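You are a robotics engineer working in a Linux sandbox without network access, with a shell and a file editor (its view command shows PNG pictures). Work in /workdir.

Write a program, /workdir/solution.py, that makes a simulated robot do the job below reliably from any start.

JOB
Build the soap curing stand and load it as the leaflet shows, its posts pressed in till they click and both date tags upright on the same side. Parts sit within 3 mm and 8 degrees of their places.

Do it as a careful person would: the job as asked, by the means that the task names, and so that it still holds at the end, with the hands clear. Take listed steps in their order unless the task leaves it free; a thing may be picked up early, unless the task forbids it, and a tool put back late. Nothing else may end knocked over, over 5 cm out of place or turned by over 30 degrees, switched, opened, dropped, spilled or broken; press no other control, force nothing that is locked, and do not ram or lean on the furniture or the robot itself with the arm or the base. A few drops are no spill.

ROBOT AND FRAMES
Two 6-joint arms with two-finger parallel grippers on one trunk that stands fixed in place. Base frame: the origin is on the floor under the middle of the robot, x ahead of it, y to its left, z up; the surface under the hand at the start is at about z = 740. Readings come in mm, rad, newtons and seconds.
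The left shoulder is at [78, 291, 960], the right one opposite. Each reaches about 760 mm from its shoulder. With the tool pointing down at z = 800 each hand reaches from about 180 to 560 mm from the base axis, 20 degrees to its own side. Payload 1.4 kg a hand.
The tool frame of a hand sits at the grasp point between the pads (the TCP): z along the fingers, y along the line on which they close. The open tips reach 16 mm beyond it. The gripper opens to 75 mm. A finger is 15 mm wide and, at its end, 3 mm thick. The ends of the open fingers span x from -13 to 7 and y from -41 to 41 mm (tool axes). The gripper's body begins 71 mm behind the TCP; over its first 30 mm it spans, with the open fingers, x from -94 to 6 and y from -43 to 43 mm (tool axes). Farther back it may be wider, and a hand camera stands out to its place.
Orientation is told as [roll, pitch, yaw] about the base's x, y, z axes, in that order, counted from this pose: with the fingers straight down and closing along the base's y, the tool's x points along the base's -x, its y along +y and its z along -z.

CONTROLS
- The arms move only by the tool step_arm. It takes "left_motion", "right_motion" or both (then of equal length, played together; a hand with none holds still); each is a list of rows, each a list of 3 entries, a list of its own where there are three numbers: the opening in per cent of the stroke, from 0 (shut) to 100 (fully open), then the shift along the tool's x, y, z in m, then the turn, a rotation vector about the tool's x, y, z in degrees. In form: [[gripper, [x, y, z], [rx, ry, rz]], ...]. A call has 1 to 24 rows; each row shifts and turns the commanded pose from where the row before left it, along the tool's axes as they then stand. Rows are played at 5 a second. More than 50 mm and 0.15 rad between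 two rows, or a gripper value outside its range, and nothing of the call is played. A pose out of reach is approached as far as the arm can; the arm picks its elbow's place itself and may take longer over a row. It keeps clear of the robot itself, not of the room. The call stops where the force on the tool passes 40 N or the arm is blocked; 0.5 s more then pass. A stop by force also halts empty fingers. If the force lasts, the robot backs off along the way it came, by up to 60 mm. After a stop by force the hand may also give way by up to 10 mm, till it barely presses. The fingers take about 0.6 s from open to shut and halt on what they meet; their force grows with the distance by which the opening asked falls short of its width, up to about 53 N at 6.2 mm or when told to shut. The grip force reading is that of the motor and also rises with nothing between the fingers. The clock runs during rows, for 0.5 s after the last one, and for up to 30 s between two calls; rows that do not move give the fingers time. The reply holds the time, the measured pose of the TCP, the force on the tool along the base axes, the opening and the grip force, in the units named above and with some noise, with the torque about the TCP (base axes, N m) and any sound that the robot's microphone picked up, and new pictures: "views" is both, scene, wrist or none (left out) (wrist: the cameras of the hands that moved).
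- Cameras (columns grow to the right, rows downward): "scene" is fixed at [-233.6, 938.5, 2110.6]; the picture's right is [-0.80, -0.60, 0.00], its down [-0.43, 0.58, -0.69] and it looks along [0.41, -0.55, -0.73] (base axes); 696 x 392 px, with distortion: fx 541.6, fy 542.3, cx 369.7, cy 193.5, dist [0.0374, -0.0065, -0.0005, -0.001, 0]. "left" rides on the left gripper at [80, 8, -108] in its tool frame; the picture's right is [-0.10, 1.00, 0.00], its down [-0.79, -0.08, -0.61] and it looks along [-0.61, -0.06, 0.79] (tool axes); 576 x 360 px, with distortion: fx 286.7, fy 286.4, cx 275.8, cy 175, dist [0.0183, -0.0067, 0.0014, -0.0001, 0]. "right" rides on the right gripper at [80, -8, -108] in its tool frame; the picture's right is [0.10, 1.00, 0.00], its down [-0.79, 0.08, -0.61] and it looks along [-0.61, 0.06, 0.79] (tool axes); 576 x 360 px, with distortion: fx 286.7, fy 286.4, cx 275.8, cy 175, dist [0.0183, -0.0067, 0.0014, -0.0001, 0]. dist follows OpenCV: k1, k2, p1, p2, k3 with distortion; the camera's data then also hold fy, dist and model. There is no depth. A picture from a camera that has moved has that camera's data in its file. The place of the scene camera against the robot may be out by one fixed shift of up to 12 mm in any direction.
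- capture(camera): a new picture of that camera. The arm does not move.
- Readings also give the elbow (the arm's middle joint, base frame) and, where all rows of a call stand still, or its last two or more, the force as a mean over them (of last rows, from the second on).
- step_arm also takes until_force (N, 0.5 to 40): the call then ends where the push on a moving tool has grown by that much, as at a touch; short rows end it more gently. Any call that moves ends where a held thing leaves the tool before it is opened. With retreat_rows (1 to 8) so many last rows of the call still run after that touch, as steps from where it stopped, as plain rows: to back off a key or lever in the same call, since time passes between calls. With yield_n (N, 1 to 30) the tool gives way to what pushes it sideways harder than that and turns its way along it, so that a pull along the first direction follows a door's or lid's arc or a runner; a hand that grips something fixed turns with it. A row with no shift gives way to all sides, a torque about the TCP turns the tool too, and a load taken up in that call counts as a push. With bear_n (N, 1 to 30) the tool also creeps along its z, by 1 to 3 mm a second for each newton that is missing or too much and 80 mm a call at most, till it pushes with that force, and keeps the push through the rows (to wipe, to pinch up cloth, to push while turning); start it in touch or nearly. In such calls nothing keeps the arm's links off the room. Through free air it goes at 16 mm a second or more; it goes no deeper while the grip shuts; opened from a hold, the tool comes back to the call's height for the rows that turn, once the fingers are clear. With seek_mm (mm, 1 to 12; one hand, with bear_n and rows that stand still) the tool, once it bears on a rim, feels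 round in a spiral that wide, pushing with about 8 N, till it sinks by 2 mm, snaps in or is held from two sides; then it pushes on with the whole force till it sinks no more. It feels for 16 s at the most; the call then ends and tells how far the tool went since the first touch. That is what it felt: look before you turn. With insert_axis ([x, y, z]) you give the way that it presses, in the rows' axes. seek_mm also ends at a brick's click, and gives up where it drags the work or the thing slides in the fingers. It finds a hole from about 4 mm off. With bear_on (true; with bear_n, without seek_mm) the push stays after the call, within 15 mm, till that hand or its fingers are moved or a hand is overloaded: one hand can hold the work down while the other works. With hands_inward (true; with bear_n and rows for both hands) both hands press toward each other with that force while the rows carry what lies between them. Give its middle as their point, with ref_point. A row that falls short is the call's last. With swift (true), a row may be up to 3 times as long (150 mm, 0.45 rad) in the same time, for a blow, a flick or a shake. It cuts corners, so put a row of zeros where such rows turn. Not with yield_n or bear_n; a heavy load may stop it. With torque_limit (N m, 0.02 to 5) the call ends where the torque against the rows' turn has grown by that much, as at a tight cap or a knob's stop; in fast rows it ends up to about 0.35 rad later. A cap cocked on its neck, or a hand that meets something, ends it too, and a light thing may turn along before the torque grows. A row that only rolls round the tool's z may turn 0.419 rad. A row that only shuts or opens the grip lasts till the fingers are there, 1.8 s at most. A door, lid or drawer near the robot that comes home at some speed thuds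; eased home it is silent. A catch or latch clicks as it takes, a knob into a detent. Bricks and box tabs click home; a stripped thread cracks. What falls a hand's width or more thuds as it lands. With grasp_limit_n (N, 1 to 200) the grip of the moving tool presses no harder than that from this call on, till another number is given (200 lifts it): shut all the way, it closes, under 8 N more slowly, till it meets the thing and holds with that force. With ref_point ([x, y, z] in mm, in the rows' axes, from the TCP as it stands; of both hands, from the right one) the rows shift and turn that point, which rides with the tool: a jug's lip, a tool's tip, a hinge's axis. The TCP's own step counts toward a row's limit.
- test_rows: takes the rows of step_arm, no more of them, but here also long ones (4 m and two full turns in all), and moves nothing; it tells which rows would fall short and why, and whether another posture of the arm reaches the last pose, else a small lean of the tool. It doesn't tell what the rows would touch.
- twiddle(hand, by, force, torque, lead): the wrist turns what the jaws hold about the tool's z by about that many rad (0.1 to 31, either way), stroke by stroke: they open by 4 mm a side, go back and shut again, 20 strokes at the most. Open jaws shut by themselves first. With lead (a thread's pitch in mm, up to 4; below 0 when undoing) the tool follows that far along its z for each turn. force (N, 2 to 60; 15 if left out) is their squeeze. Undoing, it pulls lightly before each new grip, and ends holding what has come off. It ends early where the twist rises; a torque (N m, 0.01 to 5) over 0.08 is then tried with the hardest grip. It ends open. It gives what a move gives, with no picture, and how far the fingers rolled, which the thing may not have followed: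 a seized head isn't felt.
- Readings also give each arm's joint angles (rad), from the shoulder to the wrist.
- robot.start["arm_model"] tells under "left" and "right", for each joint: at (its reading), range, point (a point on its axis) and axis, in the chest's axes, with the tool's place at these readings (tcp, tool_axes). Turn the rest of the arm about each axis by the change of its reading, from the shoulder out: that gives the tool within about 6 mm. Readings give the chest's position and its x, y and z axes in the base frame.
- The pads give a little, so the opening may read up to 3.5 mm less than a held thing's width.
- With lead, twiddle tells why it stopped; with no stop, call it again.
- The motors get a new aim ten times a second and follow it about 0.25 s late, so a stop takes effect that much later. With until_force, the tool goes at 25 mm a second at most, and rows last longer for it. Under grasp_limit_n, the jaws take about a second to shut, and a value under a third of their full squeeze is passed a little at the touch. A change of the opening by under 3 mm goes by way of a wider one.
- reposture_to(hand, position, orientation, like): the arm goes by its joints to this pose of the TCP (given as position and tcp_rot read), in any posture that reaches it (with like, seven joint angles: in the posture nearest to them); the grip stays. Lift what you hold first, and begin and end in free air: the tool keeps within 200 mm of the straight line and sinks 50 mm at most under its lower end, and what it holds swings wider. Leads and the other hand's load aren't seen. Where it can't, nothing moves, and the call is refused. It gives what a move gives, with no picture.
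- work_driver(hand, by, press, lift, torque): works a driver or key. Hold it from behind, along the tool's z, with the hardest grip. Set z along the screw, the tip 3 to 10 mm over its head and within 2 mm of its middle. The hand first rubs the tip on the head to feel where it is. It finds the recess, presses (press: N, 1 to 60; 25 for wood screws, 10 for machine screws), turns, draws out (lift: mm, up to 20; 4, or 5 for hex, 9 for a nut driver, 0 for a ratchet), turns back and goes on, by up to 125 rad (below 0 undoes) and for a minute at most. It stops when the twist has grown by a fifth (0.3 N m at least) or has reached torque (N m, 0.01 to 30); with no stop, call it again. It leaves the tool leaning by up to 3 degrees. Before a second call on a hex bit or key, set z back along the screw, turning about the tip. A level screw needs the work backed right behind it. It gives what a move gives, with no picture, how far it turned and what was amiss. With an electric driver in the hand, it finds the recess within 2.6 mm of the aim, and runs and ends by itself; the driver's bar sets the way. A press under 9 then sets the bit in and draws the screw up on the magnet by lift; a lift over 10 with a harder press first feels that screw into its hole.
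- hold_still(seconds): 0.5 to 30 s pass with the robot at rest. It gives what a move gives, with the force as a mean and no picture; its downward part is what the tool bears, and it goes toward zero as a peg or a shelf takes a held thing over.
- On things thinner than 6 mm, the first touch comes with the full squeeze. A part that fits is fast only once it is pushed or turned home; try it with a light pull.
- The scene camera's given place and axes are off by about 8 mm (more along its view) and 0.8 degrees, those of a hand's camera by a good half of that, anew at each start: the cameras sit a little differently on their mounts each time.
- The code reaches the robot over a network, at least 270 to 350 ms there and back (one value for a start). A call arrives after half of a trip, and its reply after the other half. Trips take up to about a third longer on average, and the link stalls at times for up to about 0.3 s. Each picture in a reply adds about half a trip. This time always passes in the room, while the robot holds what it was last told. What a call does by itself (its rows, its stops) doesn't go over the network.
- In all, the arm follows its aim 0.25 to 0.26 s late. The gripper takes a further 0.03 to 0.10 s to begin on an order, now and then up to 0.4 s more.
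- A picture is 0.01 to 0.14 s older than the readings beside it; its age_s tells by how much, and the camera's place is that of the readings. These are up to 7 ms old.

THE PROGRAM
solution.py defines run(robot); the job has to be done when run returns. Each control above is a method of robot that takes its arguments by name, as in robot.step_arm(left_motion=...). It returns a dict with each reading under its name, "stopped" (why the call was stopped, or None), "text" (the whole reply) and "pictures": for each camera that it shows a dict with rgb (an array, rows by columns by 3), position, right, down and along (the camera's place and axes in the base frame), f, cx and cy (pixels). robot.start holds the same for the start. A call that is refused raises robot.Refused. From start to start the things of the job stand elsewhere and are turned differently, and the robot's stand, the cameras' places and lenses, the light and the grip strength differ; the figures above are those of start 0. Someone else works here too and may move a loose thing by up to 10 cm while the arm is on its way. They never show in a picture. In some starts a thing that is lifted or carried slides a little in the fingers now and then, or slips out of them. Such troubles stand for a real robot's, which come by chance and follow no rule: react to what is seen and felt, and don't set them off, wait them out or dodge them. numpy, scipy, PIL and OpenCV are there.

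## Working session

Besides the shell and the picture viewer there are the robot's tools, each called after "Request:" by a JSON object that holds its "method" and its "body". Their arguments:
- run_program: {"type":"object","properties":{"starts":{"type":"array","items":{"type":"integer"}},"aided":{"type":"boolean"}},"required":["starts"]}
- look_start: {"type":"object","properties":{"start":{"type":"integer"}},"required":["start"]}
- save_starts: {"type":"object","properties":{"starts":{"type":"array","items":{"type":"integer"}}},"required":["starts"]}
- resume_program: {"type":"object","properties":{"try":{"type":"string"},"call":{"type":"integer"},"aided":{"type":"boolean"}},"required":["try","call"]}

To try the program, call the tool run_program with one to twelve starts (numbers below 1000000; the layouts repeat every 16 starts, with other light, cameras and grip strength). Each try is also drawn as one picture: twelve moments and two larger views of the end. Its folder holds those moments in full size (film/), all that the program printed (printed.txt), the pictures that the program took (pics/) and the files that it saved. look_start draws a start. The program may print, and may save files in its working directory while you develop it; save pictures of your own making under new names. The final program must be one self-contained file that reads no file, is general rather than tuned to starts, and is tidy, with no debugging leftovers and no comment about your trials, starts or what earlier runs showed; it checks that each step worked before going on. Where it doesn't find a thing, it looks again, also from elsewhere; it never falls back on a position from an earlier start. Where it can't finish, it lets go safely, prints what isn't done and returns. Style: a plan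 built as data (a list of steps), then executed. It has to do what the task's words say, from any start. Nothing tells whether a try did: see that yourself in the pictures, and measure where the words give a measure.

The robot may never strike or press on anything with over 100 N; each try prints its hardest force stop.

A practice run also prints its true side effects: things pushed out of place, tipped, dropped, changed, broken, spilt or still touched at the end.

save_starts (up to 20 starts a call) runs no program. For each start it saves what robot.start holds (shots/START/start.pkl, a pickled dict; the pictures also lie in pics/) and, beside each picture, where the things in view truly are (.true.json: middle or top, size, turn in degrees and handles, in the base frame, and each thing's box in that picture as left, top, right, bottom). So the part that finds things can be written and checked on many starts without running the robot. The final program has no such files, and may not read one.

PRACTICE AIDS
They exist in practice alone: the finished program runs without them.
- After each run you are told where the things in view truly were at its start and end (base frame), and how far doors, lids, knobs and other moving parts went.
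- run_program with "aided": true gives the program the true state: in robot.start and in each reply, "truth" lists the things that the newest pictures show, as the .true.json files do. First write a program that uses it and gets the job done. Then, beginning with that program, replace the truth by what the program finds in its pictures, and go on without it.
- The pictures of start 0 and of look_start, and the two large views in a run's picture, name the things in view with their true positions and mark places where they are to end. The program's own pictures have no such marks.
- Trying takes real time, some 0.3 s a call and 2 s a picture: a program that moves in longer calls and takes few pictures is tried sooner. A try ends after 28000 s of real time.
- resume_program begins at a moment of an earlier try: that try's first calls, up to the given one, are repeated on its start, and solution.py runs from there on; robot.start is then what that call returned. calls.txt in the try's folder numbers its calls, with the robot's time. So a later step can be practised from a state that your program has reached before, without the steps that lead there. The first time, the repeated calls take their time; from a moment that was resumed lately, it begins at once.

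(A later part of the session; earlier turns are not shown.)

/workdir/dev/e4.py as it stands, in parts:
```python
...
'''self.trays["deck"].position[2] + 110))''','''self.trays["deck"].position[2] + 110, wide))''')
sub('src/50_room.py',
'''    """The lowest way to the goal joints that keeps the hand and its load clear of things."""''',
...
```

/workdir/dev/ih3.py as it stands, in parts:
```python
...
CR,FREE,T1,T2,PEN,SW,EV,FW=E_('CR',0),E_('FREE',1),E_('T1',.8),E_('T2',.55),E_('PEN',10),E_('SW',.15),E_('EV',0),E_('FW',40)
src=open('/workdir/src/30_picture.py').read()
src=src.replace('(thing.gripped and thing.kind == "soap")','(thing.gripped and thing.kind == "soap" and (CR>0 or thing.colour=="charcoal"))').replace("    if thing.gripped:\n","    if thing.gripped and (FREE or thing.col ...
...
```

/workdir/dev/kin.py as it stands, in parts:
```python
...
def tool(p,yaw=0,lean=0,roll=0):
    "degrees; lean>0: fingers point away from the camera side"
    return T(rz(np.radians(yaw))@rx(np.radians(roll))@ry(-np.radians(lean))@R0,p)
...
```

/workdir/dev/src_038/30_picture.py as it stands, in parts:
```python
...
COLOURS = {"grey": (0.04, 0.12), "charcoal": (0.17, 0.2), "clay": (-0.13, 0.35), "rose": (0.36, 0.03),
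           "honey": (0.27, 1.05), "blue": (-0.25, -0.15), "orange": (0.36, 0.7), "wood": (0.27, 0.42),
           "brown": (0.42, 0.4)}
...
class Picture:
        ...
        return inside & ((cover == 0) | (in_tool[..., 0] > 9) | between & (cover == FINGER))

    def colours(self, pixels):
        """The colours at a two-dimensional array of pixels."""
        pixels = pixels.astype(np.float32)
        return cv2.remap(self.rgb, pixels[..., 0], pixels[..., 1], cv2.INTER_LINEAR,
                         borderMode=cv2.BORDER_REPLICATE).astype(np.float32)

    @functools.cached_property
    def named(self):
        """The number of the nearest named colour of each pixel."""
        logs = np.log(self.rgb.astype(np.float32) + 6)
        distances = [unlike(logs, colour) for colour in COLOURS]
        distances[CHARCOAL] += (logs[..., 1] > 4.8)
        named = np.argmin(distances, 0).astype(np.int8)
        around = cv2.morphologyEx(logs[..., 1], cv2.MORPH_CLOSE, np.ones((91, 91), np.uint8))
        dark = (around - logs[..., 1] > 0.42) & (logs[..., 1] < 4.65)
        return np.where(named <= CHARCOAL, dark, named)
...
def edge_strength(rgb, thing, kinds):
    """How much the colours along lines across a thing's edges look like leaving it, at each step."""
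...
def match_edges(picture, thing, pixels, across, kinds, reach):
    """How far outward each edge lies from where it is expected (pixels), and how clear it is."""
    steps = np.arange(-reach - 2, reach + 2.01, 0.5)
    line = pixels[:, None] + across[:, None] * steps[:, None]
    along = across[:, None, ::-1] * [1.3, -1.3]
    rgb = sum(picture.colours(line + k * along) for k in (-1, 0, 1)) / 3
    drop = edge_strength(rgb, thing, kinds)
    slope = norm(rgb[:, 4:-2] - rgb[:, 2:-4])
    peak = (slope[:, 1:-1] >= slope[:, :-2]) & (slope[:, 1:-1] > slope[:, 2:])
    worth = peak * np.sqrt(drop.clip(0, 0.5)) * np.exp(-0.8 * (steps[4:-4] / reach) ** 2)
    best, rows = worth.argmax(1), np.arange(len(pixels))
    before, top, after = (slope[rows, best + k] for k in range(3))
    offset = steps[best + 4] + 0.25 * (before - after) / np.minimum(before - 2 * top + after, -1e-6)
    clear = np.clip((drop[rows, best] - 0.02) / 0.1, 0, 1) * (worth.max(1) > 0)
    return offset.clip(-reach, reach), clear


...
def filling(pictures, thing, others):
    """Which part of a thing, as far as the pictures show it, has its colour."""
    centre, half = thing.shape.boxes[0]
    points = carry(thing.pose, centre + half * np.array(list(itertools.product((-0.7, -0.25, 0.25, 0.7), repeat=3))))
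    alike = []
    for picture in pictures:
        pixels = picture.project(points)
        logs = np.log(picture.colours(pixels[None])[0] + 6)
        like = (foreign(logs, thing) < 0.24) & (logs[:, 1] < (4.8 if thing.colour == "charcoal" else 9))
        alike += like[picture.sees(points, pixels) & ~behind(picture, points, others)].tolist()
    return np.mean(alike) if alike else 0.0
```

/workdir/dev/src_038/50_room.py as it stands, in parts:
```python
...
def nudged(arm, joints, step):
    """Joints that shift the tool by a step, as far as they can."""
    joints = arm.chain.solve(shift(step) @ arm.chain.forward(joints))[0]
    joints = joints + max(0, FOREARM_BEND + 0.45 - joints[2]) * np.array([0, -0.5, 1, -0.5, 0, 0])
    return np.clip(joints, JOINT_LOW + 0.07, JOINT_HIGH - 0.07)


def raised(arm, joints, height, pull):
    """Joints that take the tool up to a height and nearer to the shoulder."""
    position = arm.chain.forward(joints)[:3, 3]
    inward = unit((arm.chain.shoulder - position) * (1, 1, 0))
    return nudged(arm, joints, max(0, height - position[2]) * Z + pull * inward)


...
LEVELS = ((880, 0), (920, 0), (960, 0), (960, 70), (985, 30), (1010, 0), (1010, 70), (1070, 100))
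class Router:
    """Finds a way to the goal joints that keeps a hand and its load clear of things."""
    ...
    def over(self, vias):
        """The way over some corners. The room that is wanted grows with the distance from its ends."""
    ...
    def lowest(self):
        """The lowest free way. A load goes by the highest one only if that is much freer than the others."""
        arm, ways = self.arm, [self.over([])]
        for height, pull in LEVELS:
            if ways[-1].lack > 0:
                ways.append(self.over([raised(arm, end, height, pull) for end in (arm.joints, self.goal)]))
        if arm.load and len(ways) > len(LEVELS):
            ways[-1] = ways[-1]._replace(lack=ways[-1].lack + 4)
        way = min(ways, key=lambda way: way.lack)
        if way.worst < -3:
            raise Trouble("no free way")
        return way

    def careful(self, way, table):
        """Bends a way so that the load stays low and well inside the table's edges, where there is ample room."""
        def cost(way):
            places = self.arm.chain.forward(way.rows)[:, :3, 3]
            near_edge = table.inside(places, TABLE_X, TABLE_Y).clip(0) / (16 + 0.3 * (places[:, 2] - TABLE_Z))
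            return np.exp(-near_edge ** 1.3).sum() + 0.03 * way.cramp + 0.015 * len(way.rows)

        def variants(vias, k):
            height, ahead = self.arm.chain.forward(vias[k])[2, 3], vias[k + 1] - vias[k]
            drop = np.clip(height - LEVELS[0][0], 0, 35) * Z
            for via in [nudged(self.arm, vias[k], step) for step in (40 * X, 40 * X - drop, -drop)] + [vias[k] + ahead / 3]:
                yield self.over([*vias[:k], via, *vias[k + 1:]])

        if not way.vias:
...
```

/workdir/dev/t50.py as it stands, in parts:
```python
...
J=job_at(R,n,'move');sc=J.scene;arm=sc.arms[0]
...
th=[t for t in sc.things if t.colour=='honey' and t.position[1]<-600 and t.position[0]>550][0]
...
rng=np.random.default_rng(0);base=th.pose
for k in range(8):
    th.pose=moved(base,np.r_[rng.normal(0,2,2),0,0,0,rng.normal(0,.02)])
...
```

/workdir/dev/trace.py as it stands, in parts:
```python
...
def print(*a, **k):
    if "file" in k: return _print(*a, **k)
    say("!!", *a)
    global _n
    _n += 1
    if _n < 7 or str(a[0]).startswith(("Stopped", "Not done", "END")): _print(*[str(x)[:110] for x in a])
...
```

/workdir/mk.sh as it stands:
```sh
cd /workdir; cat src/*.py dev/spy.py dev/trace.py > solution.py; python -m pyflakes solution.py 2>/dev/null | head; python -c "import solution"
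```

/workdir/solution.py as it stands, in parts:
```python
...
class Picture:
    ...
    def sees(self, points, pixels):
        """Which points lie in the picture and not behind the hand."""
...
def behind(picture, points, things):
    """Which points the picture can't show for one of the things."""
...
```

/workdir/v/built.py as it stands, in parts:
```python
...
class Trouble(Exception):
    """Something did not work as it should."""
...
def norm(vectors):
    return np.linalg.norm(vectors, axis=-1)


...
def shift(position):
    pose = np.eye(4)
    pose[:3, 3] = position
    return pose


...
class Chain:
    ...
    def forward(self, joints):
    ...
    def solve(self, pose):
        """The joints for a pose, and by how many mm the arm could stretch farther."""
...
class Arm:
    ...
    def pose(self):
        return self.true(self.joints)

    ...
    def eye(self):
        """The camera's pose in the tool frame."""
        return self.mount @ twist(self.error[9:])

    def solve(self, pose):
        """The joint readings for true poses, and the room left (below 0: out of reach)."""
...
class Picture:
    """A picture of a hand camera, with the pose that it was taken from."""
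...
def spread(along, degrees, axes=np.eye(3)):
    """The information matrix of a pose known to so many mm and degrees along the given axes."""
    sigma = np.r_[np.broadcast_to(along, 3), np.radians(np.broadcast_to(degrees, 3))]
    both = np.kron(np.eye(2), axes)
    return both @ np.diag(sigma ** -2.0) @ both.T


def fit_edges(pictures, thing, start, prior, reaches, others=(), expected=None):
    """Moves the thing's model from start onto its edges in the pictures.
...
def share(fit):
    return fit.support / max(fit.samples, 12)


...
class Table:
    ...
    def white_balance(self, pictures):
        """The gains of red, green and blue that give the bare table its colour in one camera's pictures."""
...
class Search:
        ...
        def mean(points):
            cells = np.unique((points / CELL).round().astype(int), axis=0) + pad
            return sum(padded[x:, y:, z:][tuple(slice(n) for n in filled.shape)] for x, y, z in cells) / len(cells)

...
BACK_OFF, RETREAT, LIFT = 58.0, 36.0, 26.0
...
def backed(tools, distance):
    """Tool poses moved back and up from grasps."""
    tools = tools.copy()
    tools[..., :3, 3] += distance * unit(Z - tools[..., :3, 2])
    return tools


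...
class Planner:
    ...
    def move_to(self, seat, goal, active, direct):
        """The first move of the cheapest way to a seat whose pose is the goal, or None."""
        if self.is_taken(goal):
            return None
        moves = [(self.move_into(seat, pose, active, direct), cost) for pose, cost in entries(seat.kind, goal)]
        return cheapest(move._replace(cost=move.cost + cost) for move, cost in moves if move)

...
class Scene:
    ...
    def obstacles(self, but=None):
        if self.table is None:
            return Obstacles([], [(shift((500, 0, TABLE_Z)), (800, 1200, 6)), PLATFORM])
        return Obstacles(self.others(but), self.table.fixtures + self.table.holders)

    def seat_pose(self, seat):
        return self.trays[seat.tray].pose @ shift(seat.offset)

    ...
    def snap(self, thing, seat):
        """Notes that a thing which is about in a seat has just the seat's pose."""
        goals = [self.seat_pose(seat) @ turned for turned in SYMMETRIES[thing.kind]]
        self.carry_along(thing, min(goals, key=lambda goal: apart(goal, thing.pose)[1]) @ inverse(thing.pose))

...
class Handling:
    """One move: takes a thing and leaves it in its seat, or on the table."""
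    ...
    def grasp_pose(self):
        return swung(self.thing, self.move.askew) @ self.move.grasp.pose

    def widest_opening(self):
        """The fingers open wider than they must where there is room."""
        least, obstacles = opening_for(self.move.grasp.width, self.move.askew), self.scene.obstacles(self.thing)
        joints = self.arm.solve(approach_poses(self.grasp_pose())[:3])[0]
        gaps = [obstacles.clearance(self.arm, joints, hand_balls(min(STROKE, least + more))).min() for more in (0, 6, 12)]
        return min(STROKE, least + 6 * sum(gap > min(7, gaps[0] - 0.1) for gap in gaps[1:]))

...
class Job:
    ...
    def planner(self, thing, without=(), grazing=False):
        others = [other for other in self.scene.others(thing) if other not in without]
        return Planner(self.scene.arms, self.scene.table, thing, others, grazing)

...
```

```bash
cd /workdir && grep -c "" /dev/null; grep -H "jammed" runs/03*/printed.txt runs/02[5-9]*/printed.txt | cut -c1-120; ls -d runs/03* runs/02[5-9]* | wc -l; sed -n 1,206p src/20_arm.py | sed -n 95,206p; sed -n 110,251p src/45_search.py
```

```text
0
runs/038_start214/printed.txt:Trying again: the orange tag is jammed
126
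        self.robot, self.name, self.side = robot, name, side
        self.chain = Chain(side)
        self.error = np.zeros(15)
        self.note(robot.start)
        self.mount = inverse(self.read) @ camera_pose(robot.start["pictures"][name])
        self.fingertip, self.white_balance = None, np.ones(3)
        self.opening, self.asked, self.aimed = self.width, self.width, self.joints
        self.load, self.hold, self.span = None, None, 0.0
        self.heard = ""

    def note(self, reply):
        roll, pitch, yaw = np.degrees(reply[self.name + "_tcp_rot"])
        self.read = (shift(reply[self.name + "_position"]) @ turn(Z, yaw) @ turn(Y, pitch)
                     @ turn(X, roll) @ turn(Y, 180))
        self.joints = self.chain.solve(self.read)[0]
        self.width = reply[self.name + "_gripper_width"]
        self.force = np.array(reply[self.name + "_contact_force"])

    def true(self, joints, error=None):
        error = self.error if error is None else error
        return shift(error[6:9]) @ self.chain.forward(joints + error[:6] + sag(joints))

    def true_joints(self, joints):
        return self.chain.solve(self.true(joints))[0]

    @property
    def pose(self):
        return self.true(self.joints)

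    @property
    def aim(self):
        """The pose that the last move was meant to reach."""
        return self.true(self.aimed)

    @property
    def eye(self):
        """The camera's pose in the tool frame."""
        return self.mount @ twist(self.error[9:])

    def solve(self, pose):
        """The joint readings for true poses, and the room left (below 0: out of reach)."""
        joints, stretch = self.chain.solve(shift(-self.error[6:9]) @ pose)
        joints = joints - self.error[:6]
        joints = joints - sag(joints)
        limits = np.minimum(joints - JOINT_LOW, JOINT_HIGH - joints).min(-1)
        elbow = np.maximum(joints[..., 2] - FOREARM_BEND, 0)
        stretch = np.minimum(stretch, (UPPER_ARM + FOREARM) * (1 - np.cos(elbow / 2)))
        return joints, np.minimum(stretch - 4, 150 * (limits - 0.04))

    def send(self, steps, **options):
        """Plays steps of the tool. Returns whether the robot stopped them.

        The fingers take up a new opening only once they are well away from where they were.
        """
        away = np.searchsorted(np.cumsum([norm(step[:3]) for step in steps]), 60) + LAG_ROWS
        openings = np.where(np.arange(len(steps)) < away, self.asked, self.opening).clip(0, STROKE).tolist()
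        rows = [[100 * opening / STROKE, (step[:3] / 1000).tolist(), np.degrees(step[3:]).tolist()]
                for opening, step in zip(openings, steps)]
        for first in range(0, len(rows), 24):
            reply = self.robot.step_arm(**{self.name + "_motion": rows[first:first + 24]}, **options)
            self.note(reply)
            self.heard += str(reply.get("heard") or "")
            if self.load and self.width < self.span / 2:
                thing, self.load, self.aimed = self.load, None, self.joints
                thing.pose = self.pose @ self.hold
                self.grip(0)
                raise Dropped(thing)
            if reply["stopped"]:
                self.aimed = self.joints
                return True
        self.asked = openings[-1]
        return False

    def play(self, way, onward=False, **options):
        """Moves through a list of joint readings. Returns whether the move was stopped.

        A move starts where the arm has got to, which takes out its droop. An onward move
        starts from the last aim instead, so that pushes on something do not pile up.
        """
        poses = [self.chain.forward(self.aimed) if onward else self.read]
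        corners = np.vstack([self.aimed if onward else self.joints, way])
        for joints, give in zip(way, np.diff(self.true_joints(corners) - corners, axis=0)):
            poses += straight(poses[-1], self.chain.forward(joints), 43, abs(give).max() / GIVE_PACE)
        self.aimed = way[-1]
        return self.send([difference(*pair) for pair in zip(poses, poses[1:])], **options)

    def slide(self, pose, pace=20, onward=False, **options):
        """Moves to a pose in a straight line, by pace mm a row."""
        joints = self.solve(np.array(straight(self.aim if onward else self.pose, pose, pace)))[0]
        return self.play(joints, onward, **options)

    def settle(self, pose, point, tolerance):
        """Moves to a pose till a point of the tool frame is in its place, seen from above.

        Returns False if something keeps the tool from getting down there.
        """
        for _ in range(4):
            self.slide(pose, pace=5)
            astray = carry(self.pose, point) - carry(pose, point)
            if astray[2] > 4 or norm(astray[:2]) < tolerance:
                break
            pose = shift(max(astray[2] - 1, 0) * Z) @ pose
        return astray[2] <= 4

    def look(self):
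        return Picture(self.robot.capture(camera=self.name)["pictures"][self.name], self)

    def grip(self, opening, squeeze=None):
        self.opening = self.asked = opening
        self.send([np.zeros(6)], **({} if squeeze is None else {"grasp_limit_n": squeeze}))


            for number, votes in enumerate(self.votes):
                votes += weight * (labels == number)

    def occupancy(self, colour, others):
        """How surely each cell outside the known things is filled with a colour."""
        own, grey = self.votes[list(COLOURS).index(colour)], self.votes[GREY]
        if colour == "wood":
            own = own + 0.7 * self.votes[list(COLOURS).index("orange")]
        filled = own / (own + 2 * grey + 0.4 * (self.votes.sum(0) - own - grey) + 0.2)
        some = filled > 0.05
        known = Obstacles(others, [self.table.leaflet] + self.table.holders)
        filled[some] *= known.gaps(self.grid[some], far=6.0) > 4
        return filled

    def guesses(self, filled, boxes, stances):
        """For each stance and yaw of a shape: its pose, its height, and the best score and layer by place."""
        corners = np.array(list(itertools.product((-1, 0, 1), repeat=3)))
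        inner = [centre + corners * np.maximum(half - 5, 0) for centre, half in boxes]
        outer = np.vstack([(points + corners * 14)[abs(corners).sum(1) % 3 > 0] for points in inner])
        reach = norm(outer).max()
        pad = np.ceil(reach / CELL).astype(int)
        padded = np.pad(filled, np.c_[pad, pad])

        def mean(points):
            cells = np.unique((points / CELL).round().astype(int), axis=0) + pad
            return sum(padded[x:, y:, z:][tuple(slice(n) for n in filled.shape)] for x, y, z in cells) / len(cells)

        for stance, height, yaws in stances:
            lift = self.grid[..., 2] - self.table.ground(self.grid) - height
            unlikely = np.clip((abs(lift) - 5) / 40, 0, 0.25) + 9 * (lift < -6)
            for yaw in range(0, yaws, 5 if reach > 80 else 15):
                pose = turn(Z, yaw) @ stance
                around = carry(pose, outer)
                score = mean(carry(pose, np.vstack(inner))) - 0.7 * mean(around[around[:, 2] > -height]) - unlikely
                yield pose, height, score.max(2), score.argmax(2)

    def find_posts(self, others):
        """The four posts that stand in a row, and the bar that holds them."""
        places = POST_PITCH * np.array([-1.5, -0.5, 0.5, 1.5])[:, None] * Y
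        boxes = [(place, SHAPES["post"].boxes[0][1]) for place in places]
        pose, height, score, _ = max(self.guesses(self.occupancy("wood", others), boxes, [(np.eye(4), 56, 180)]),
                                     key=lambda guess: guess[2].max())
        middle = self.grid[np.unravel_index(score.argmax(), score.shape)][0].astype(float)
        pose = shift(np.r_[middle[:2], MAT_Z + height]) @ pose
        posts = [Thing("post", "wood", shift(place)) for place in carry(pose, places)]
        for post in posts + posts:
            post.pose = refit(self.pictures, post, spread((4, 4, 0.5), 0.3), (7, 5, 3, 2), others + posts).pose
        row = posts[-1].position - posts[0].position
        bar = level(np.mean([post.position for post in posts], 0) - (height - 7) * Z, heading(row))
        return (posts, (bar, np.array([112.0, 20.0, 7.0]))) if score.max() > 0.3 else ([], None)

    def is_likely(self, thing, fit, others, fallen):
        """Whether the edges and the colour of a find agree with the pictures, and there is room for it."""
        core = carry(thing.pose, np.array(list(itertools.product((-0.55, 0, 0.55), repeat=3))) * thing.shape.boxes[0][1])
        sunk = -2 if thing.kind == "post" else 3
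        gaps = [Obstacles([other]).gaps(core).min() + sunk * (other.kind in TRAY_TOP) for other in others]
        if min(gaps + [Obstacles([], [PLATFORM]).gaps(core).min()]) < 0 or fit.samples < 60:
            return False
        if fallen and thing.kind in LEANING:
            return (share(fit) > SURE[thing.kind] and seen_twice(self.pictures, thing, others)
                    and filling(self.pictures, thing, others) > SURE[thing.kind] + 0.1)
        return share(fit) > 0.3

    def best_of(self, thing, starts, prior, others):
        """Moves a thing to the best of the fits from several starting poses, and returns that."""
        fits = []
        for thing.pose in starts:
            fits.append(refit(self.pictures, thing, prior, (9, 6, 4, 3, 2), others))
        for _ in range(2):
            thing.pose = max(fits, key=merit).pose
            fits.append(refit(self.pictures, thing, prior, (6, 4, 3, 2), others))
        thing.pose = max(fits, key=merit).pose
        return max(fits, key=merit)

    def find(self, kind, colour, count, others, fallen, hints=()):
        """Up to count things of a kind and colour that are not among the others.

        hints are lists of poses to try before those that the colours point to.
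        """
        stances, prior = STANCES[kind][:1 if kind == "tag" else None], spread((12, 12, 3), (5, 5, 20))
        if fallen and kind in LEANING:
            stances, prior = STANCES[kind] + LEANING[kind], spread((12, 12, 6), (12, 12, 20))
        guesses = self.guesses(self.occupancy(colour, others), SHAPES[kind].boxes[:1], stances)
        poses, heights, scores, layers = (np.array(part) for part in zip(*guesses))
        floor, found = self.grid[:, :, 0], []

        def peaks():
            for _ in range(count + 3):
                if scores.max() > 0.12:
                    distance = norm(floor - floor[np.unravel_index(scores.max(0).argmax(), floor.shape[:2])])
                    local = np.where(distance < 25, scores, -9).reshape(len(poses), -1)
                    scores[:, distance < 18] = -9
                    yield [start(k, local[k].argmax()) for k in np.argsort(-local.max(1))[:30 if fallen else 8]]

        def start(k, number):
            cell = np.unravel_index(number, floor.shape[:2])
            position = self.grid[cell][layers[k][cell]].astype(float)
            resting = self.table.ground(position) + heights[k]
            return shift(np.r_[position[:2], resting if position[2] < resting + 9 else position[2]]) @ poses[k]

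        for starts in itertools.chain(hints, peaks()):
            thing = Thing(kind, colour, None)
            fit = self.best_of(thing, starts, prior, others)
            if self.is_likely(thing, fit, others + [other for _, other in found], fallen):
                if kind in ("tag", "post") and thing.pose[2, 2] < 0.95:
                    thing.pose = (print_up if kind == "tag" else foot_down)(self.pictures, thing, others)
                found.append((fit, thing))
                scores[:, thing.covers(floor, 12)] = -9
            if sum(share(fit) > 0.6 for fit, _ in found) >= count:
                break
        return [thing for _, thing in sorted(found, key=lambda entry: -share(entry[0]))[:count]]


def print_up(pictures, tag, others):
    """A tag's pose, turned so that the print is in its upper half."""
    face, ink = np.moveaxis(np.mgrid[0:1, -17:18, -17:18], 0, -1)[0].astype(float), 0.1 * Z
    points = carry(tag.pose, face)
    for picture in pictures:
        pixels = picture.project(points)
        slant = abs(unit(picture.pose[:3, 3] - tag.position) @ tag.pose[:3, 0])
        if slant > 0.4 and picture.sees(points, pixels).all() and not behind(picture, points[::17, ::17].reshape(-1, 3), others).any():
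            light = np.log(picture.colours(pixels).sum(-1) + 18)
            strokes = cv2.morphologyEx(light, cv2.MORPH_BLACKHAT, np.ones((7, 7), np.uint8))
            ink = ink + (strokes[..., None] * face).sum((0, 1))
    return tag.pose @ max((turn(X, angle) for angle in (0, 90, 180, 270)), key=lambda turned: turned[:3, 2] @ ink)


def foot_down(pictures, post, others):
    """A post's pose, turned so that its blunt and its pointed peg are where the pictures show them."""
    fits = [fit_edges(pictures, post, post.pose @ turn(X, angle), spread(3, 3), (3, 2, 2), others) for angle in (0, 180)]
    return max(fits, key=merit).pose


def refit(pictures, thing, prior, reaches, others):
    """Fits a thing from its last known pose, in the pictures that show it best."""
    def worth(picture):
        points = carry(thing.pose, thing.shape.edges[::7, :3])
        return picture.sees(points, picture.project(points)).mean() / norm(thing.position - picture.pose[:3, 3])

    near = [other for other in others if other is not thing and
            (other.kind in TRAY_TOP or norm(other.position - thing.position) < 160)]
    return fit_edges(sorted(pictures, key=worth)[-6:], thing, thing.pose, prior, reaches, near)
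```

```bash
cd /workdir/dev && cat ed.py && python - <<'EOF'
from ed import sub
import os
EOF
cd /workdir && python - <<'EOF'
def sub(f,*pairs):
    s=open(f).read()
    for a,b in zip(pairs[::2],pairs[1::2]):
        assert s.count(a)==1,(f,a,s.count(a)); s=s.replace(a,b)
    open(f,'w').write(s)
sub('src/30_picture.py',
'''    @functools.cached_property
    def named(self):''',
'''    def unclipped(self, rgb, colour):
        """Colours with as much red as a named one would have, where a red light has filled that channel to the top."""
        red, green, _ = np.moveaxis(rgb, -1, 0)
        clipped = ((red / self.arm.white_balance[0] - 244) / 8).clip(0, 1) * ((215 - green) / 20).clip(0, 1)
        missing = np.minimum(255, green * np.exp(0.8 * COLOURS[colour][0])) - red
        return rgb + (clipped * missing.clip(0))[..., None] * X

    @functools.cached_property
    def named(self):''',
'drop = edge_strength(rgb, thing, kinds)',
'drop = edge_strength(picture.unclipped(rgb, thing.colour), thing, kinds)',
'logs = np.log(picture.colours(pixels[None])[0] + 6)\n        like',
'logs = np.log(picture.unclipped(picture.colours(pixels[None])[0], thing.colour) + 6)\n        like')
sub('src/50_room.py',
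'''        way = min(ways, key=lambda way: way.lack)
        if way.worst < -3:
            raise Trouble("no free way")
        return way
''',
'''        way = min(ways, key=lambda way: way.lack)
        if way.worst < 1 and way.lack > 3:
            way = min([way, self.freer(min(ways[1:], key=lambda way: way.lack))], key=lambda way: way.lack)
        if way.worst < -3:
            raise Trouble("no free way")
        return way

    def freer(self, way):
        """Shifts the corners of a way that wants room, for as long as that helps."""
        for _ in range(6):
            other = min((self.over([*way.vias[:k], nudged(self.arm, via, step), *way.vias[k + 1:]])
                         for k, via in enumerate(way.vias) for step in 30 * np.vstack([np.eye(3), -np.eye(3)])),
                        key=lambda other: other.lack)
            if way.lack < 0 or other.lack > way.lack - 0.3:
                break
            way = other
        return way
''')
EOF
cd dev && cat >> t50.py <<'EOF'
print('--- with freer, table shifted')
org=sc.table.fixtures[:]
th.pose=base
for dy,dx in ((0,0),(4,0),(8,0),(12,0),(0,-6),(6,-6)):
    sc.table.fixtures=[(shift((dx,dy,0))@p,h) for p,h in org]
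    m=J.planner(th).move_to(seat,sc.seat_pose(seat),arm,False)
    if not m: print(dy,dx,'no move');continue
    H=Handling(sc,m);arm.opening=H.widest_opening()
    goal,room=arm.solve(backed(H.grasp_pose(),BACK_OFF))
    r=Router(arm,goal,sc.obstacles(),22)
    ws=[r.over([])]+[r.over([raised(arm,e,h,p) for e in (arm.joints,goal)]) for h,p in LEVELS];o=min(ws,key=lambda w:w.lack)
    t0=time.time()
    try: w=r.lowest();print(dy,dx,'old %.1f %.1f new %.1f %.1f'%(o.lack,o.worst,w.lack,w.worst),[arm.chain.forward(v)[:3,3].round().tolist() for v in w.vias],'%.1fs'%(time.time()-t0))
    except Trouble: print(dy,dx,'old %.1f %.1f NO WAY'%(o.lack,o.worst))
EOF
sed -i 's/for k in range(8):/for k in range(0):/' t50.py; timeout 200 python t50.py 2>&1 | tail -7; grep -n "^X, Y, Z" ../src/*.py
```

```text
def sub(p,*pairs):
    p='/workdir/'+p;s=open(p).read()
    for a,b in zip(pairs[::2],pairs[1::2]):
        assert s.count(a)==1,(p,a,s.count(a));s=s.replace(a,b)
    open(p,'w').write(s)
def between(p,a,b,new):
    p='/workdir/'+p;s=open(p).read();i=s.index(a);j=s.index(b,i) if b else len(s);open(p,'w').write(s[:i]+new+s[j:])
--- with freer, table shifted
0 0 old 5.8 1.7 new 5.8 1.7 [[498.0, -159.0, 960.0], [531.0, -600.0, 960.0]] 0.1s
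4 0 old 9.2 -2.3 new 4.4 0.9 [[498.0, -159.0, 960.0], [531.0, -540.0, 960.0]] 0.6s
8 0 old 13.2 -6.3 new 4.0 1.7 [[498.0, -159.0, 960.0], [531.0, -480.0, 930.0]] 1.1s
12 0 old 17.1 -9.6 new 6.3 -0.1 [[498.0, -159.0, 960.0], [591.0, -510.0, 930.0]] 1.0s
0 -6 old 5.8 1.7 new 5.8 1.7 [[498.0, -159.0, 960.0], [531.0, -600.0, 960.0]] 0.1s
6 -6 old 11.2 -4.3 new 4.8 0.7 [[498.0, -189.0, 960.0], [531.0, -540.0, 930.0]] 0.8s
../src/10_geometry.py:33:X, Y, Z = np.eye(3)
```

```bash
cd /workdir && sh mk.sh && python -c "import solution"
```

```text
(no output)
```

Request:
{"method": "run_program", "body": {"starts": [214,220,218], "aided": true}}

```text
start 214: the program ran to its end; ended at 1090 s after 497 calls; force stops 0; side effects: none; picture: runs/039_start214/film.png
truly, at the start (base frame, mm): curing stand base middle [486.0, -172.0, 761.0], turned -90.0 degrees; upper deck middle [346.0, -172.0, 775.0], turned -90.0 degrees; fresh charcoal soap middle [594.0, -469.0, 765.0], turned 80.0 degrees; fresh clay soap middle [445.0, 171.0, 771.0], turned 121.0 degrees; fresh charcoal soap middle [332.0, -446.0, 771.0], turned 175.0 degrees; fresh clay soap middle [247.0, 66.0, 765.0], turned 180.0 degrees; fresh charcoal soap middle [420.0, 245.0, 771.0], turned -76.0 degrees; fresh clay soap middle [378.0, -379.0, 771.0], turned -80.0 degrees; fresh rose soap middle [585.0, 99.0, 751.0], turned 107.0 degrees; fresh honey soap middle [566.0, -546.0, 769.0], turned 127.0 degrees; fresh rose soap middle [641.0, 149.0, 765.0], turned 165.0 degrees; fresh honey soap middle [500.0, -628.0, 769.0], turned -148.0 degrees; fresh rose soap middle [358.0, 52.0, 771.0], turned 81.0 degrees; fresh honey soap middle [403.0, -457.0, 771.0], turned -97.0 degrees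; blue date tag middle [298.0, -522.0, 766.0], turned -90.0 degrees; orange date tag middle [298.0, -432.0, 766.0], turned -90.0 degrees
truly, at the end (base frame, mm): curing stand base middle [486.0, -172.0, 761.0], turned -90.0 degrees; upper deck middle [486.0, -172.0, 875.0], turned -90.0 degrees; fresh charcoal soap middle [485.0, -137.0, 789.0], turned 90.0 degrees; fresh clay soap middle [485.0, -93.0, 789.0], turned 90.0 degrees; fresh charcoal soap middle [485.0, -250.0, 789.0], turned -90.0 degrees; fresh clay soap middle [487.0, -207.0, 789.0], turned 90.0 degrees; fresh charcoal soap middle [485.0, -52.0, 789.0], turned -90.0 degrees; fresh clay soap middle [486.0, -294.0, 789.0], turned -90.0 degrees; fresh rose soap middle [487.0, -135.0, 879.0], turned 90.0 degrees; fresh honey soap middle [485.0, -209.0, 879.0], turned -89.0 degrees; fresh rose soap middle [487.0, -52.0, 879.0], turned 90.0 degrees; fresh honey soap middle [488.0, -293.0, 879.0], turned -90.0 degrees; fresh rose soap middle [487.0, -250.0, 879.0], turned 90.0 degrees; fresh honey soap middle [487.0, -94.0, 879.0], turned -90.0 degrees; blue date tag middle [450.0, -173.0, 784.0], turned 90.0 degrees; orange date tag middle [449.0, -172.0, 874.0], turned 90.0 degrees
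Trying again: the charcoal soap slipped out of the fingers
Trying again: the honey soap slipped out of the fingers
END calls 497 cpu 162 troubles 2 seated 19

start 220: the program ran to its end; ended at 1024 s after 489 calls; force stops 0; side effects: none; picture: runs/039_start220/film.png
truly, at the start (base frame, mm): curing stand base middle [586.0, -172.0, 761.0], turned -90.0 degrees; upper deck middle [446.0, -172.0, 775.0], turned -90.0 degrees; fresh charcoal soap middle [477.0, -449.0, 771.0], turned 88.0 degrees; fresh clay soap middle [612.0, 54.0, 771.0], turned -82.0 degrees; fresh charcoal soap middle [595.0, -507.0, 771.0], turned -126.0 degrees; fresh clay soap middle [422.0, 333.0, 765.0], turned -26.0 degrees; fresh charcoal soap middle [498.0, 308.0, 765.0], turned 154.0 degrees; fresh clay soap middle [665.0, -439.0, 765.0], turned 174.0 degrees; fresh rose soap middle [457.0, 123.0, 771.0], turned -40.0 degrees; fresh honey soap middle [383.0, -622.0, 765.0], turned -105.0 degrees; fresh rose soap middle [544.0, 85.0, 771.0], turned -12.0 degrees; fresh honey soap middle [624.0, -639.0, 751.0], turned 100.0 degrees; fresh rose soap middle [568.0, 332.0, 765.0], turned -151.0 degrees; fresh honey soap middle [591.0, -407.0, 771.0], turned -90.0 degrees; blue date tag middle [398.0, -522.0, 766.0], turned -90.0 degrees; orange date tag middle [398.0, -432.0, 766.0], turned -90.0 degrees
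truly, at the end (base frame, mm): curing stand base middle [586.0, -172.0, 761.0], turned -90.0 degrees; upper deck middle [586.0, -171.0, 875.0], turned -90.0 degrees; fresh charcoal soap middle [587.0, -250.0, 789.0], turned 90.0 degrees; fresh clay soap middle [587.0, -293.0, 789.0], turned -89.0 degrees; fresh charcoal soap middle [585.0, -137.0, 789.0], turned -90.0 degrees; fresh clay soap middle [587.0, -94.0, 789.0], turned -90.0 degrees; fresh charcoal soap middle [587.0, -51.0, 789.0], turned 90.0 degrees; fresh clay soap middle [587.0, -208.0, 789.0], turned 90.0 degrees; fresh rose soap middle [587.0, -250.0, 879.0], turned -90.0 degrees; fresh honey soap middle [587.0, -93.0, 879.0], turned -90.0 degrees; fresh rose soap middle [587.0, -136.0, 879.0], turned -90.0 degrees; fresh honey soap middle [586.0, -208.0, 879.0], turned -91.0 degrees; fresh rose soap middle [587.0, -51.0, 879.0], turned -90.0 degrees; fresh honey soap middle [587.0, -293.0, 879.0], turned -90.0 degrees; blue date tag middle [550.0, -172.0, 784.0], turned 90.0 degrees; orange date tag middle [549.0, -172.0, 874.0], turned 90.0 degrees
END calls 489 cpu 117 troubles 0 seated 19

start 218: the program ran to its end; ended at 974 s after 450 calls; force stops 0; side effects: none; picture: runs/039_start218/film.png
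truly, at the start (base frame, mm): curing stand base middle [586.0, -22.0, 761.0], turned -90.0 degrees; upper deck middle [446.0, -22.0, 775.0], turned -90.0 degrees; fresh charcoal soap middle [513.0, -320.0, 771.0], turned 2.0 degrees; fresh clay soap middle [548.0, 345.0, 771.0], turned -1.0 degrees; fresh charcoal soap middle [552.0, -418.0, 771.0], turned -85.0 degrees; fresh clay soap middle [475.0, 343.0, 771.0], turned 139.0 degrees; fresh charcoal soap middle [613.0, 373.0, 771.0], turned 94.0 degrees; fresh clay soap middle [443.0, -287.0, 771.0], turned 174.0 degrees; fresh rose soap middle [472.0, 437.0, 768.0], turned 14.0 degrees; fresh honey soap middle [734.0, -311.0, 765.0], turned 68.0 degrees; fresh rose soap middle [625.0, 214.0, 771.0], turned -46.0 degrees; fresh honey soap middle [456.0, -517.0, 765.0], turned 43.0 degrees; fresh rose soap middle [486.0, 213.0, 771.0], turned -90.0 degrees; fresh honey soap middle [661.0, -427.0, 765.0], turned -7.0 degrees; blue date tag middle [398.0, -372.0, 766.0], turned -90.0 degrees; orange date tag middle [398.0, -282.0, 766.0], turned -90.0 degrees
truly, at the end (base frame, mm): curing stand base middle [586.0, -22.0, 761.0], turned -90.0 degrees; upper deck middle [587.0, -21.0, 875.0], turned -90.0 degrees; fresh charcoal soap middle [587.0, 15.0, 789.0], turned 90.0 degrees; fresh clay soap middle [587.0, -57.0, 789.0], turned -89.0 degrees; fresh charcoal soap middle [587.0, -101.0, 789.0], turned -90.0 degrees; fresh clay soap middle [586.0, 57.0, 789.0], turned 90.0 degrees; fresh charcoal soap middle [587.0, 99.0, 789.0], turned 91.0 degrees; fresh clay soap middle [586.0, -143.0, 789.0], turned -90.0 degrees; fresh rose soap middle [587.0, 99.0, 879.0], turned -90.0 degrees; fresh honey soap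 middle [587.0, 58.0, 879.0], turned 89.0 degrees; fresh rose soap middle [587.0, -99.0, 879.0], turned -90.0 degrees; fresh honey soap middle [586.0, -58.0, 879.0], turned 90.0 degrees; fresh rose soap middle [587.0, 14.0, 879.0], turned -90.0 degrees; fresh honey soap middle [589.0, -141.0, 879.0], turned 90.0 degrees; blue date tag middle [549.0, -21.0, 784.0], turned 90.0 degrees; orange date tag middle [550.0, -22.0, 874.0], turned -90.0 degrees
END calls 450 cpu 98 troubles 0 seated 19
```

```bash
cd /workdir/dev && cat > t51.py <<'EOF'
from p1 import *
import sys
orig=Picture.unclipped
for run in sys.argv[1:]:
    R=Run(run);out={}
    caps=[n for n in range(60,len(R.L)) if R.L[n][0]=='capture'][::3]
    for n in caps:
        try: T,H,tab=R.snap(n)
        except Exception: continue
        p=R.pic(n)
        for t in T:
            if t.colour in('rose','honey','orange','wood','charcoal','clay') and t.kind!='deck' and norm(t.position-p.pose[:3,3])<260 and norm(t.position-p.tool[:3,3])>45:
                sh=[]
                for f in (lambda s,rgb,c:rgb,orig):
                    Picture.unclipped=f
                    fit=fit_edges([p],t,t.pose,spread(3,2),(5,3,2),[o for o in T if o is not t and norm(o.position-t.position)<200]);sh.append(share(fit))
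                if fit.samples>30: out.setdefault(t.colour,[]).append(sh)
    print(run,[a.white_balance[0].round(2) for a in R.A.values()],{k:(len(v),*np.mean(v,0).round(2).tolist(),round(float(np.diff(v).min()),2)) for k,v in out.items()})
EOF
(timeout 100 python t51.py 039_start214 037_start145 037_start150 037_start153 > /tmp/a1 2>&1 & timeout 100 python t51.py 039_start220 039_start218 037_start151 037_start157 > /tmp/a2 2>&1; wait); cat /tmp/a1 /tmp/a2 | sed 's/np.float64//g' | cut -c1-330
```

```text
039_start214 [(0.98), (0.66)] {'charcoal': (10, 0.73, 0.73, -0.0), 'wood': (15, 0.47, 0.48, -0.01), 'rose': (10, 0.56, 0.65, -0.24), 'clay': (10, 0.85, 0.84, -0.0), 'honey': (6, 0.48, 0.53, -0.0), 'orange': (1, 0.54, 0.75, 0.21)}
037_start145 [(1.01), (0.97)] {'clay': (18, 0.86, 0.86, -0.0), 'charcoal': (12, 0.75, 0.75, -0.0), 'honey': (16, 0.82, 0.82, -0.0), 'orange': (3, 0.68, 0.68, 0.0), 'wood': (4, 0.71, 0.71, -0.0), 'rose': (5, 0.79, 0.8, -0.0)}
037_start150 [(1.03), (0.98)] {'clay': (9, 0.85, 0.85, -0.0), 'charcoal': (9, 0.79, 0.79, -0.0), 'wood': (11, 0.55, 0.55, -0.0), 'rose': (6, 0.84, 0.85, -0.0), 'honey': (4, 0.79, 0.78, -0.01)}
037_start153 [(0.96), (0.98)] {'clay': (18, 0.77, 0.77, -0.0), 'charcoal': (11, 0.79, 0.79, -0.0), 'rose': (5, 0.68, 0.68, -0.0), 'honey': (16, 0.76, 0.76, -0.0), 'orange': (3, 0.64, 0.64, -0.0), 'wood': (2, 0.69, 0.69, -0.0)}
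039_start220 [(1.01), (1.01)] {'charcoal': (13, 0.73, 0.73, -0.0), 'honey': (13, 0.71, 0.71, -0.0), 'rose': (10, 0.85, 0.85, -0.0), 'clay': (9, 0.87, 0.87, -0.0), 'wood': (2, 0.62, 0.62, 0.0)}
039_start218 [(0.99), (0.96)] {'rose': (9, 0.86, 0.86, -0.0), 'charcoal': (13, 0.83, 0.83, -0.0), 'clay': (13, 0.86, 0.86, -0.0), 'wood': (8, 0.72, 0.72, -0.0), 'honey': (6, 0.78, 0.78, -0.0), 'orange': (1, 0.67, 0.67, 0.0)}
037_start151 [(0.93), (0.98)] {'charcoal': (6, 0.9, 0.9, -0.0), 'clay': (5, 0.87, 0.87, -0.0), 'wood': (8, 0.55, 0.55, -0.0), 'honey': (8, 0.69, 0.69, -0.0), 'rose': (4, 0.76, 0.76, -0.0)}
037_start157 [(0.95), (0.95)] {'honey': (6, 0.67, 0.67, -0.0), 'clay': (12, 0.87, 0.87, -0.0), 'charcoal': (15, 0.71, 0.71, -0.0), 'rose': (10, 0.8, 0.8, -0.0), 'wood': (2, 0.66, 0.66, -0.0)}
```

```bash
cd /workdir && awk '{ if (length($0) > 126) print FILENAME": "FNR": "length($0)": "$0 }' src/*.py | cut -c1-220
```

```text
src/45_search.py: 230: 135:         if slant > 0.4 and picture.sees(points, pixels).all() and not behind(picture, points[::17, ::17].reshape(-1, 3), others).any():
src/60_planner.py: 140: 130:         cost = np.array([each.cost for each in self.grasps])[grasp] + abs(lean - 18) / 90 + abs(tools[:, 2, 1]) + (abs(lean) > 56)
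```

```bash
cd /workdir/dev && python - <<'EOF'
from ed import sub
sub('src/45_search.py',
'''        if slant > 0.4 and picture.sees(points, pixels).all() and not behind(picture, points[::17, ::17].reshape(-1, 3), others).any():
''',
'''        covered = behind(picture, points[::17, ::17].reshape(-1, 3), others).any()
        if slant > 0.4 and picture.sees(points, pixels).all() and not covered:
''')
sub('src/60_planner.py',
'''        cost = np.array([each.cost for each in self.grasps])[grasp] + abs(lean - 18) / 90 + abs(tools[:, 2, 1]) + (abs(lean) > 56)
''',
'''        cost = np.array([each.cost for each in self.grasps])[grasp]
        cost = cost + abs(lean - 18) / 90 + abs(tools[:, 2, 1]) + (abs(lean) > 56)
''')
EOF
cd .. && cat src/*.py > solution.py && python -c "import solution; print('ok')" && grep -n -i -E "open\(|pickle|debug|trace|spy|truth|start [0-9]" solution.py; cp solution.py dev/solution_040.py; cp -r src dev/src_040
```

```text
ok
```

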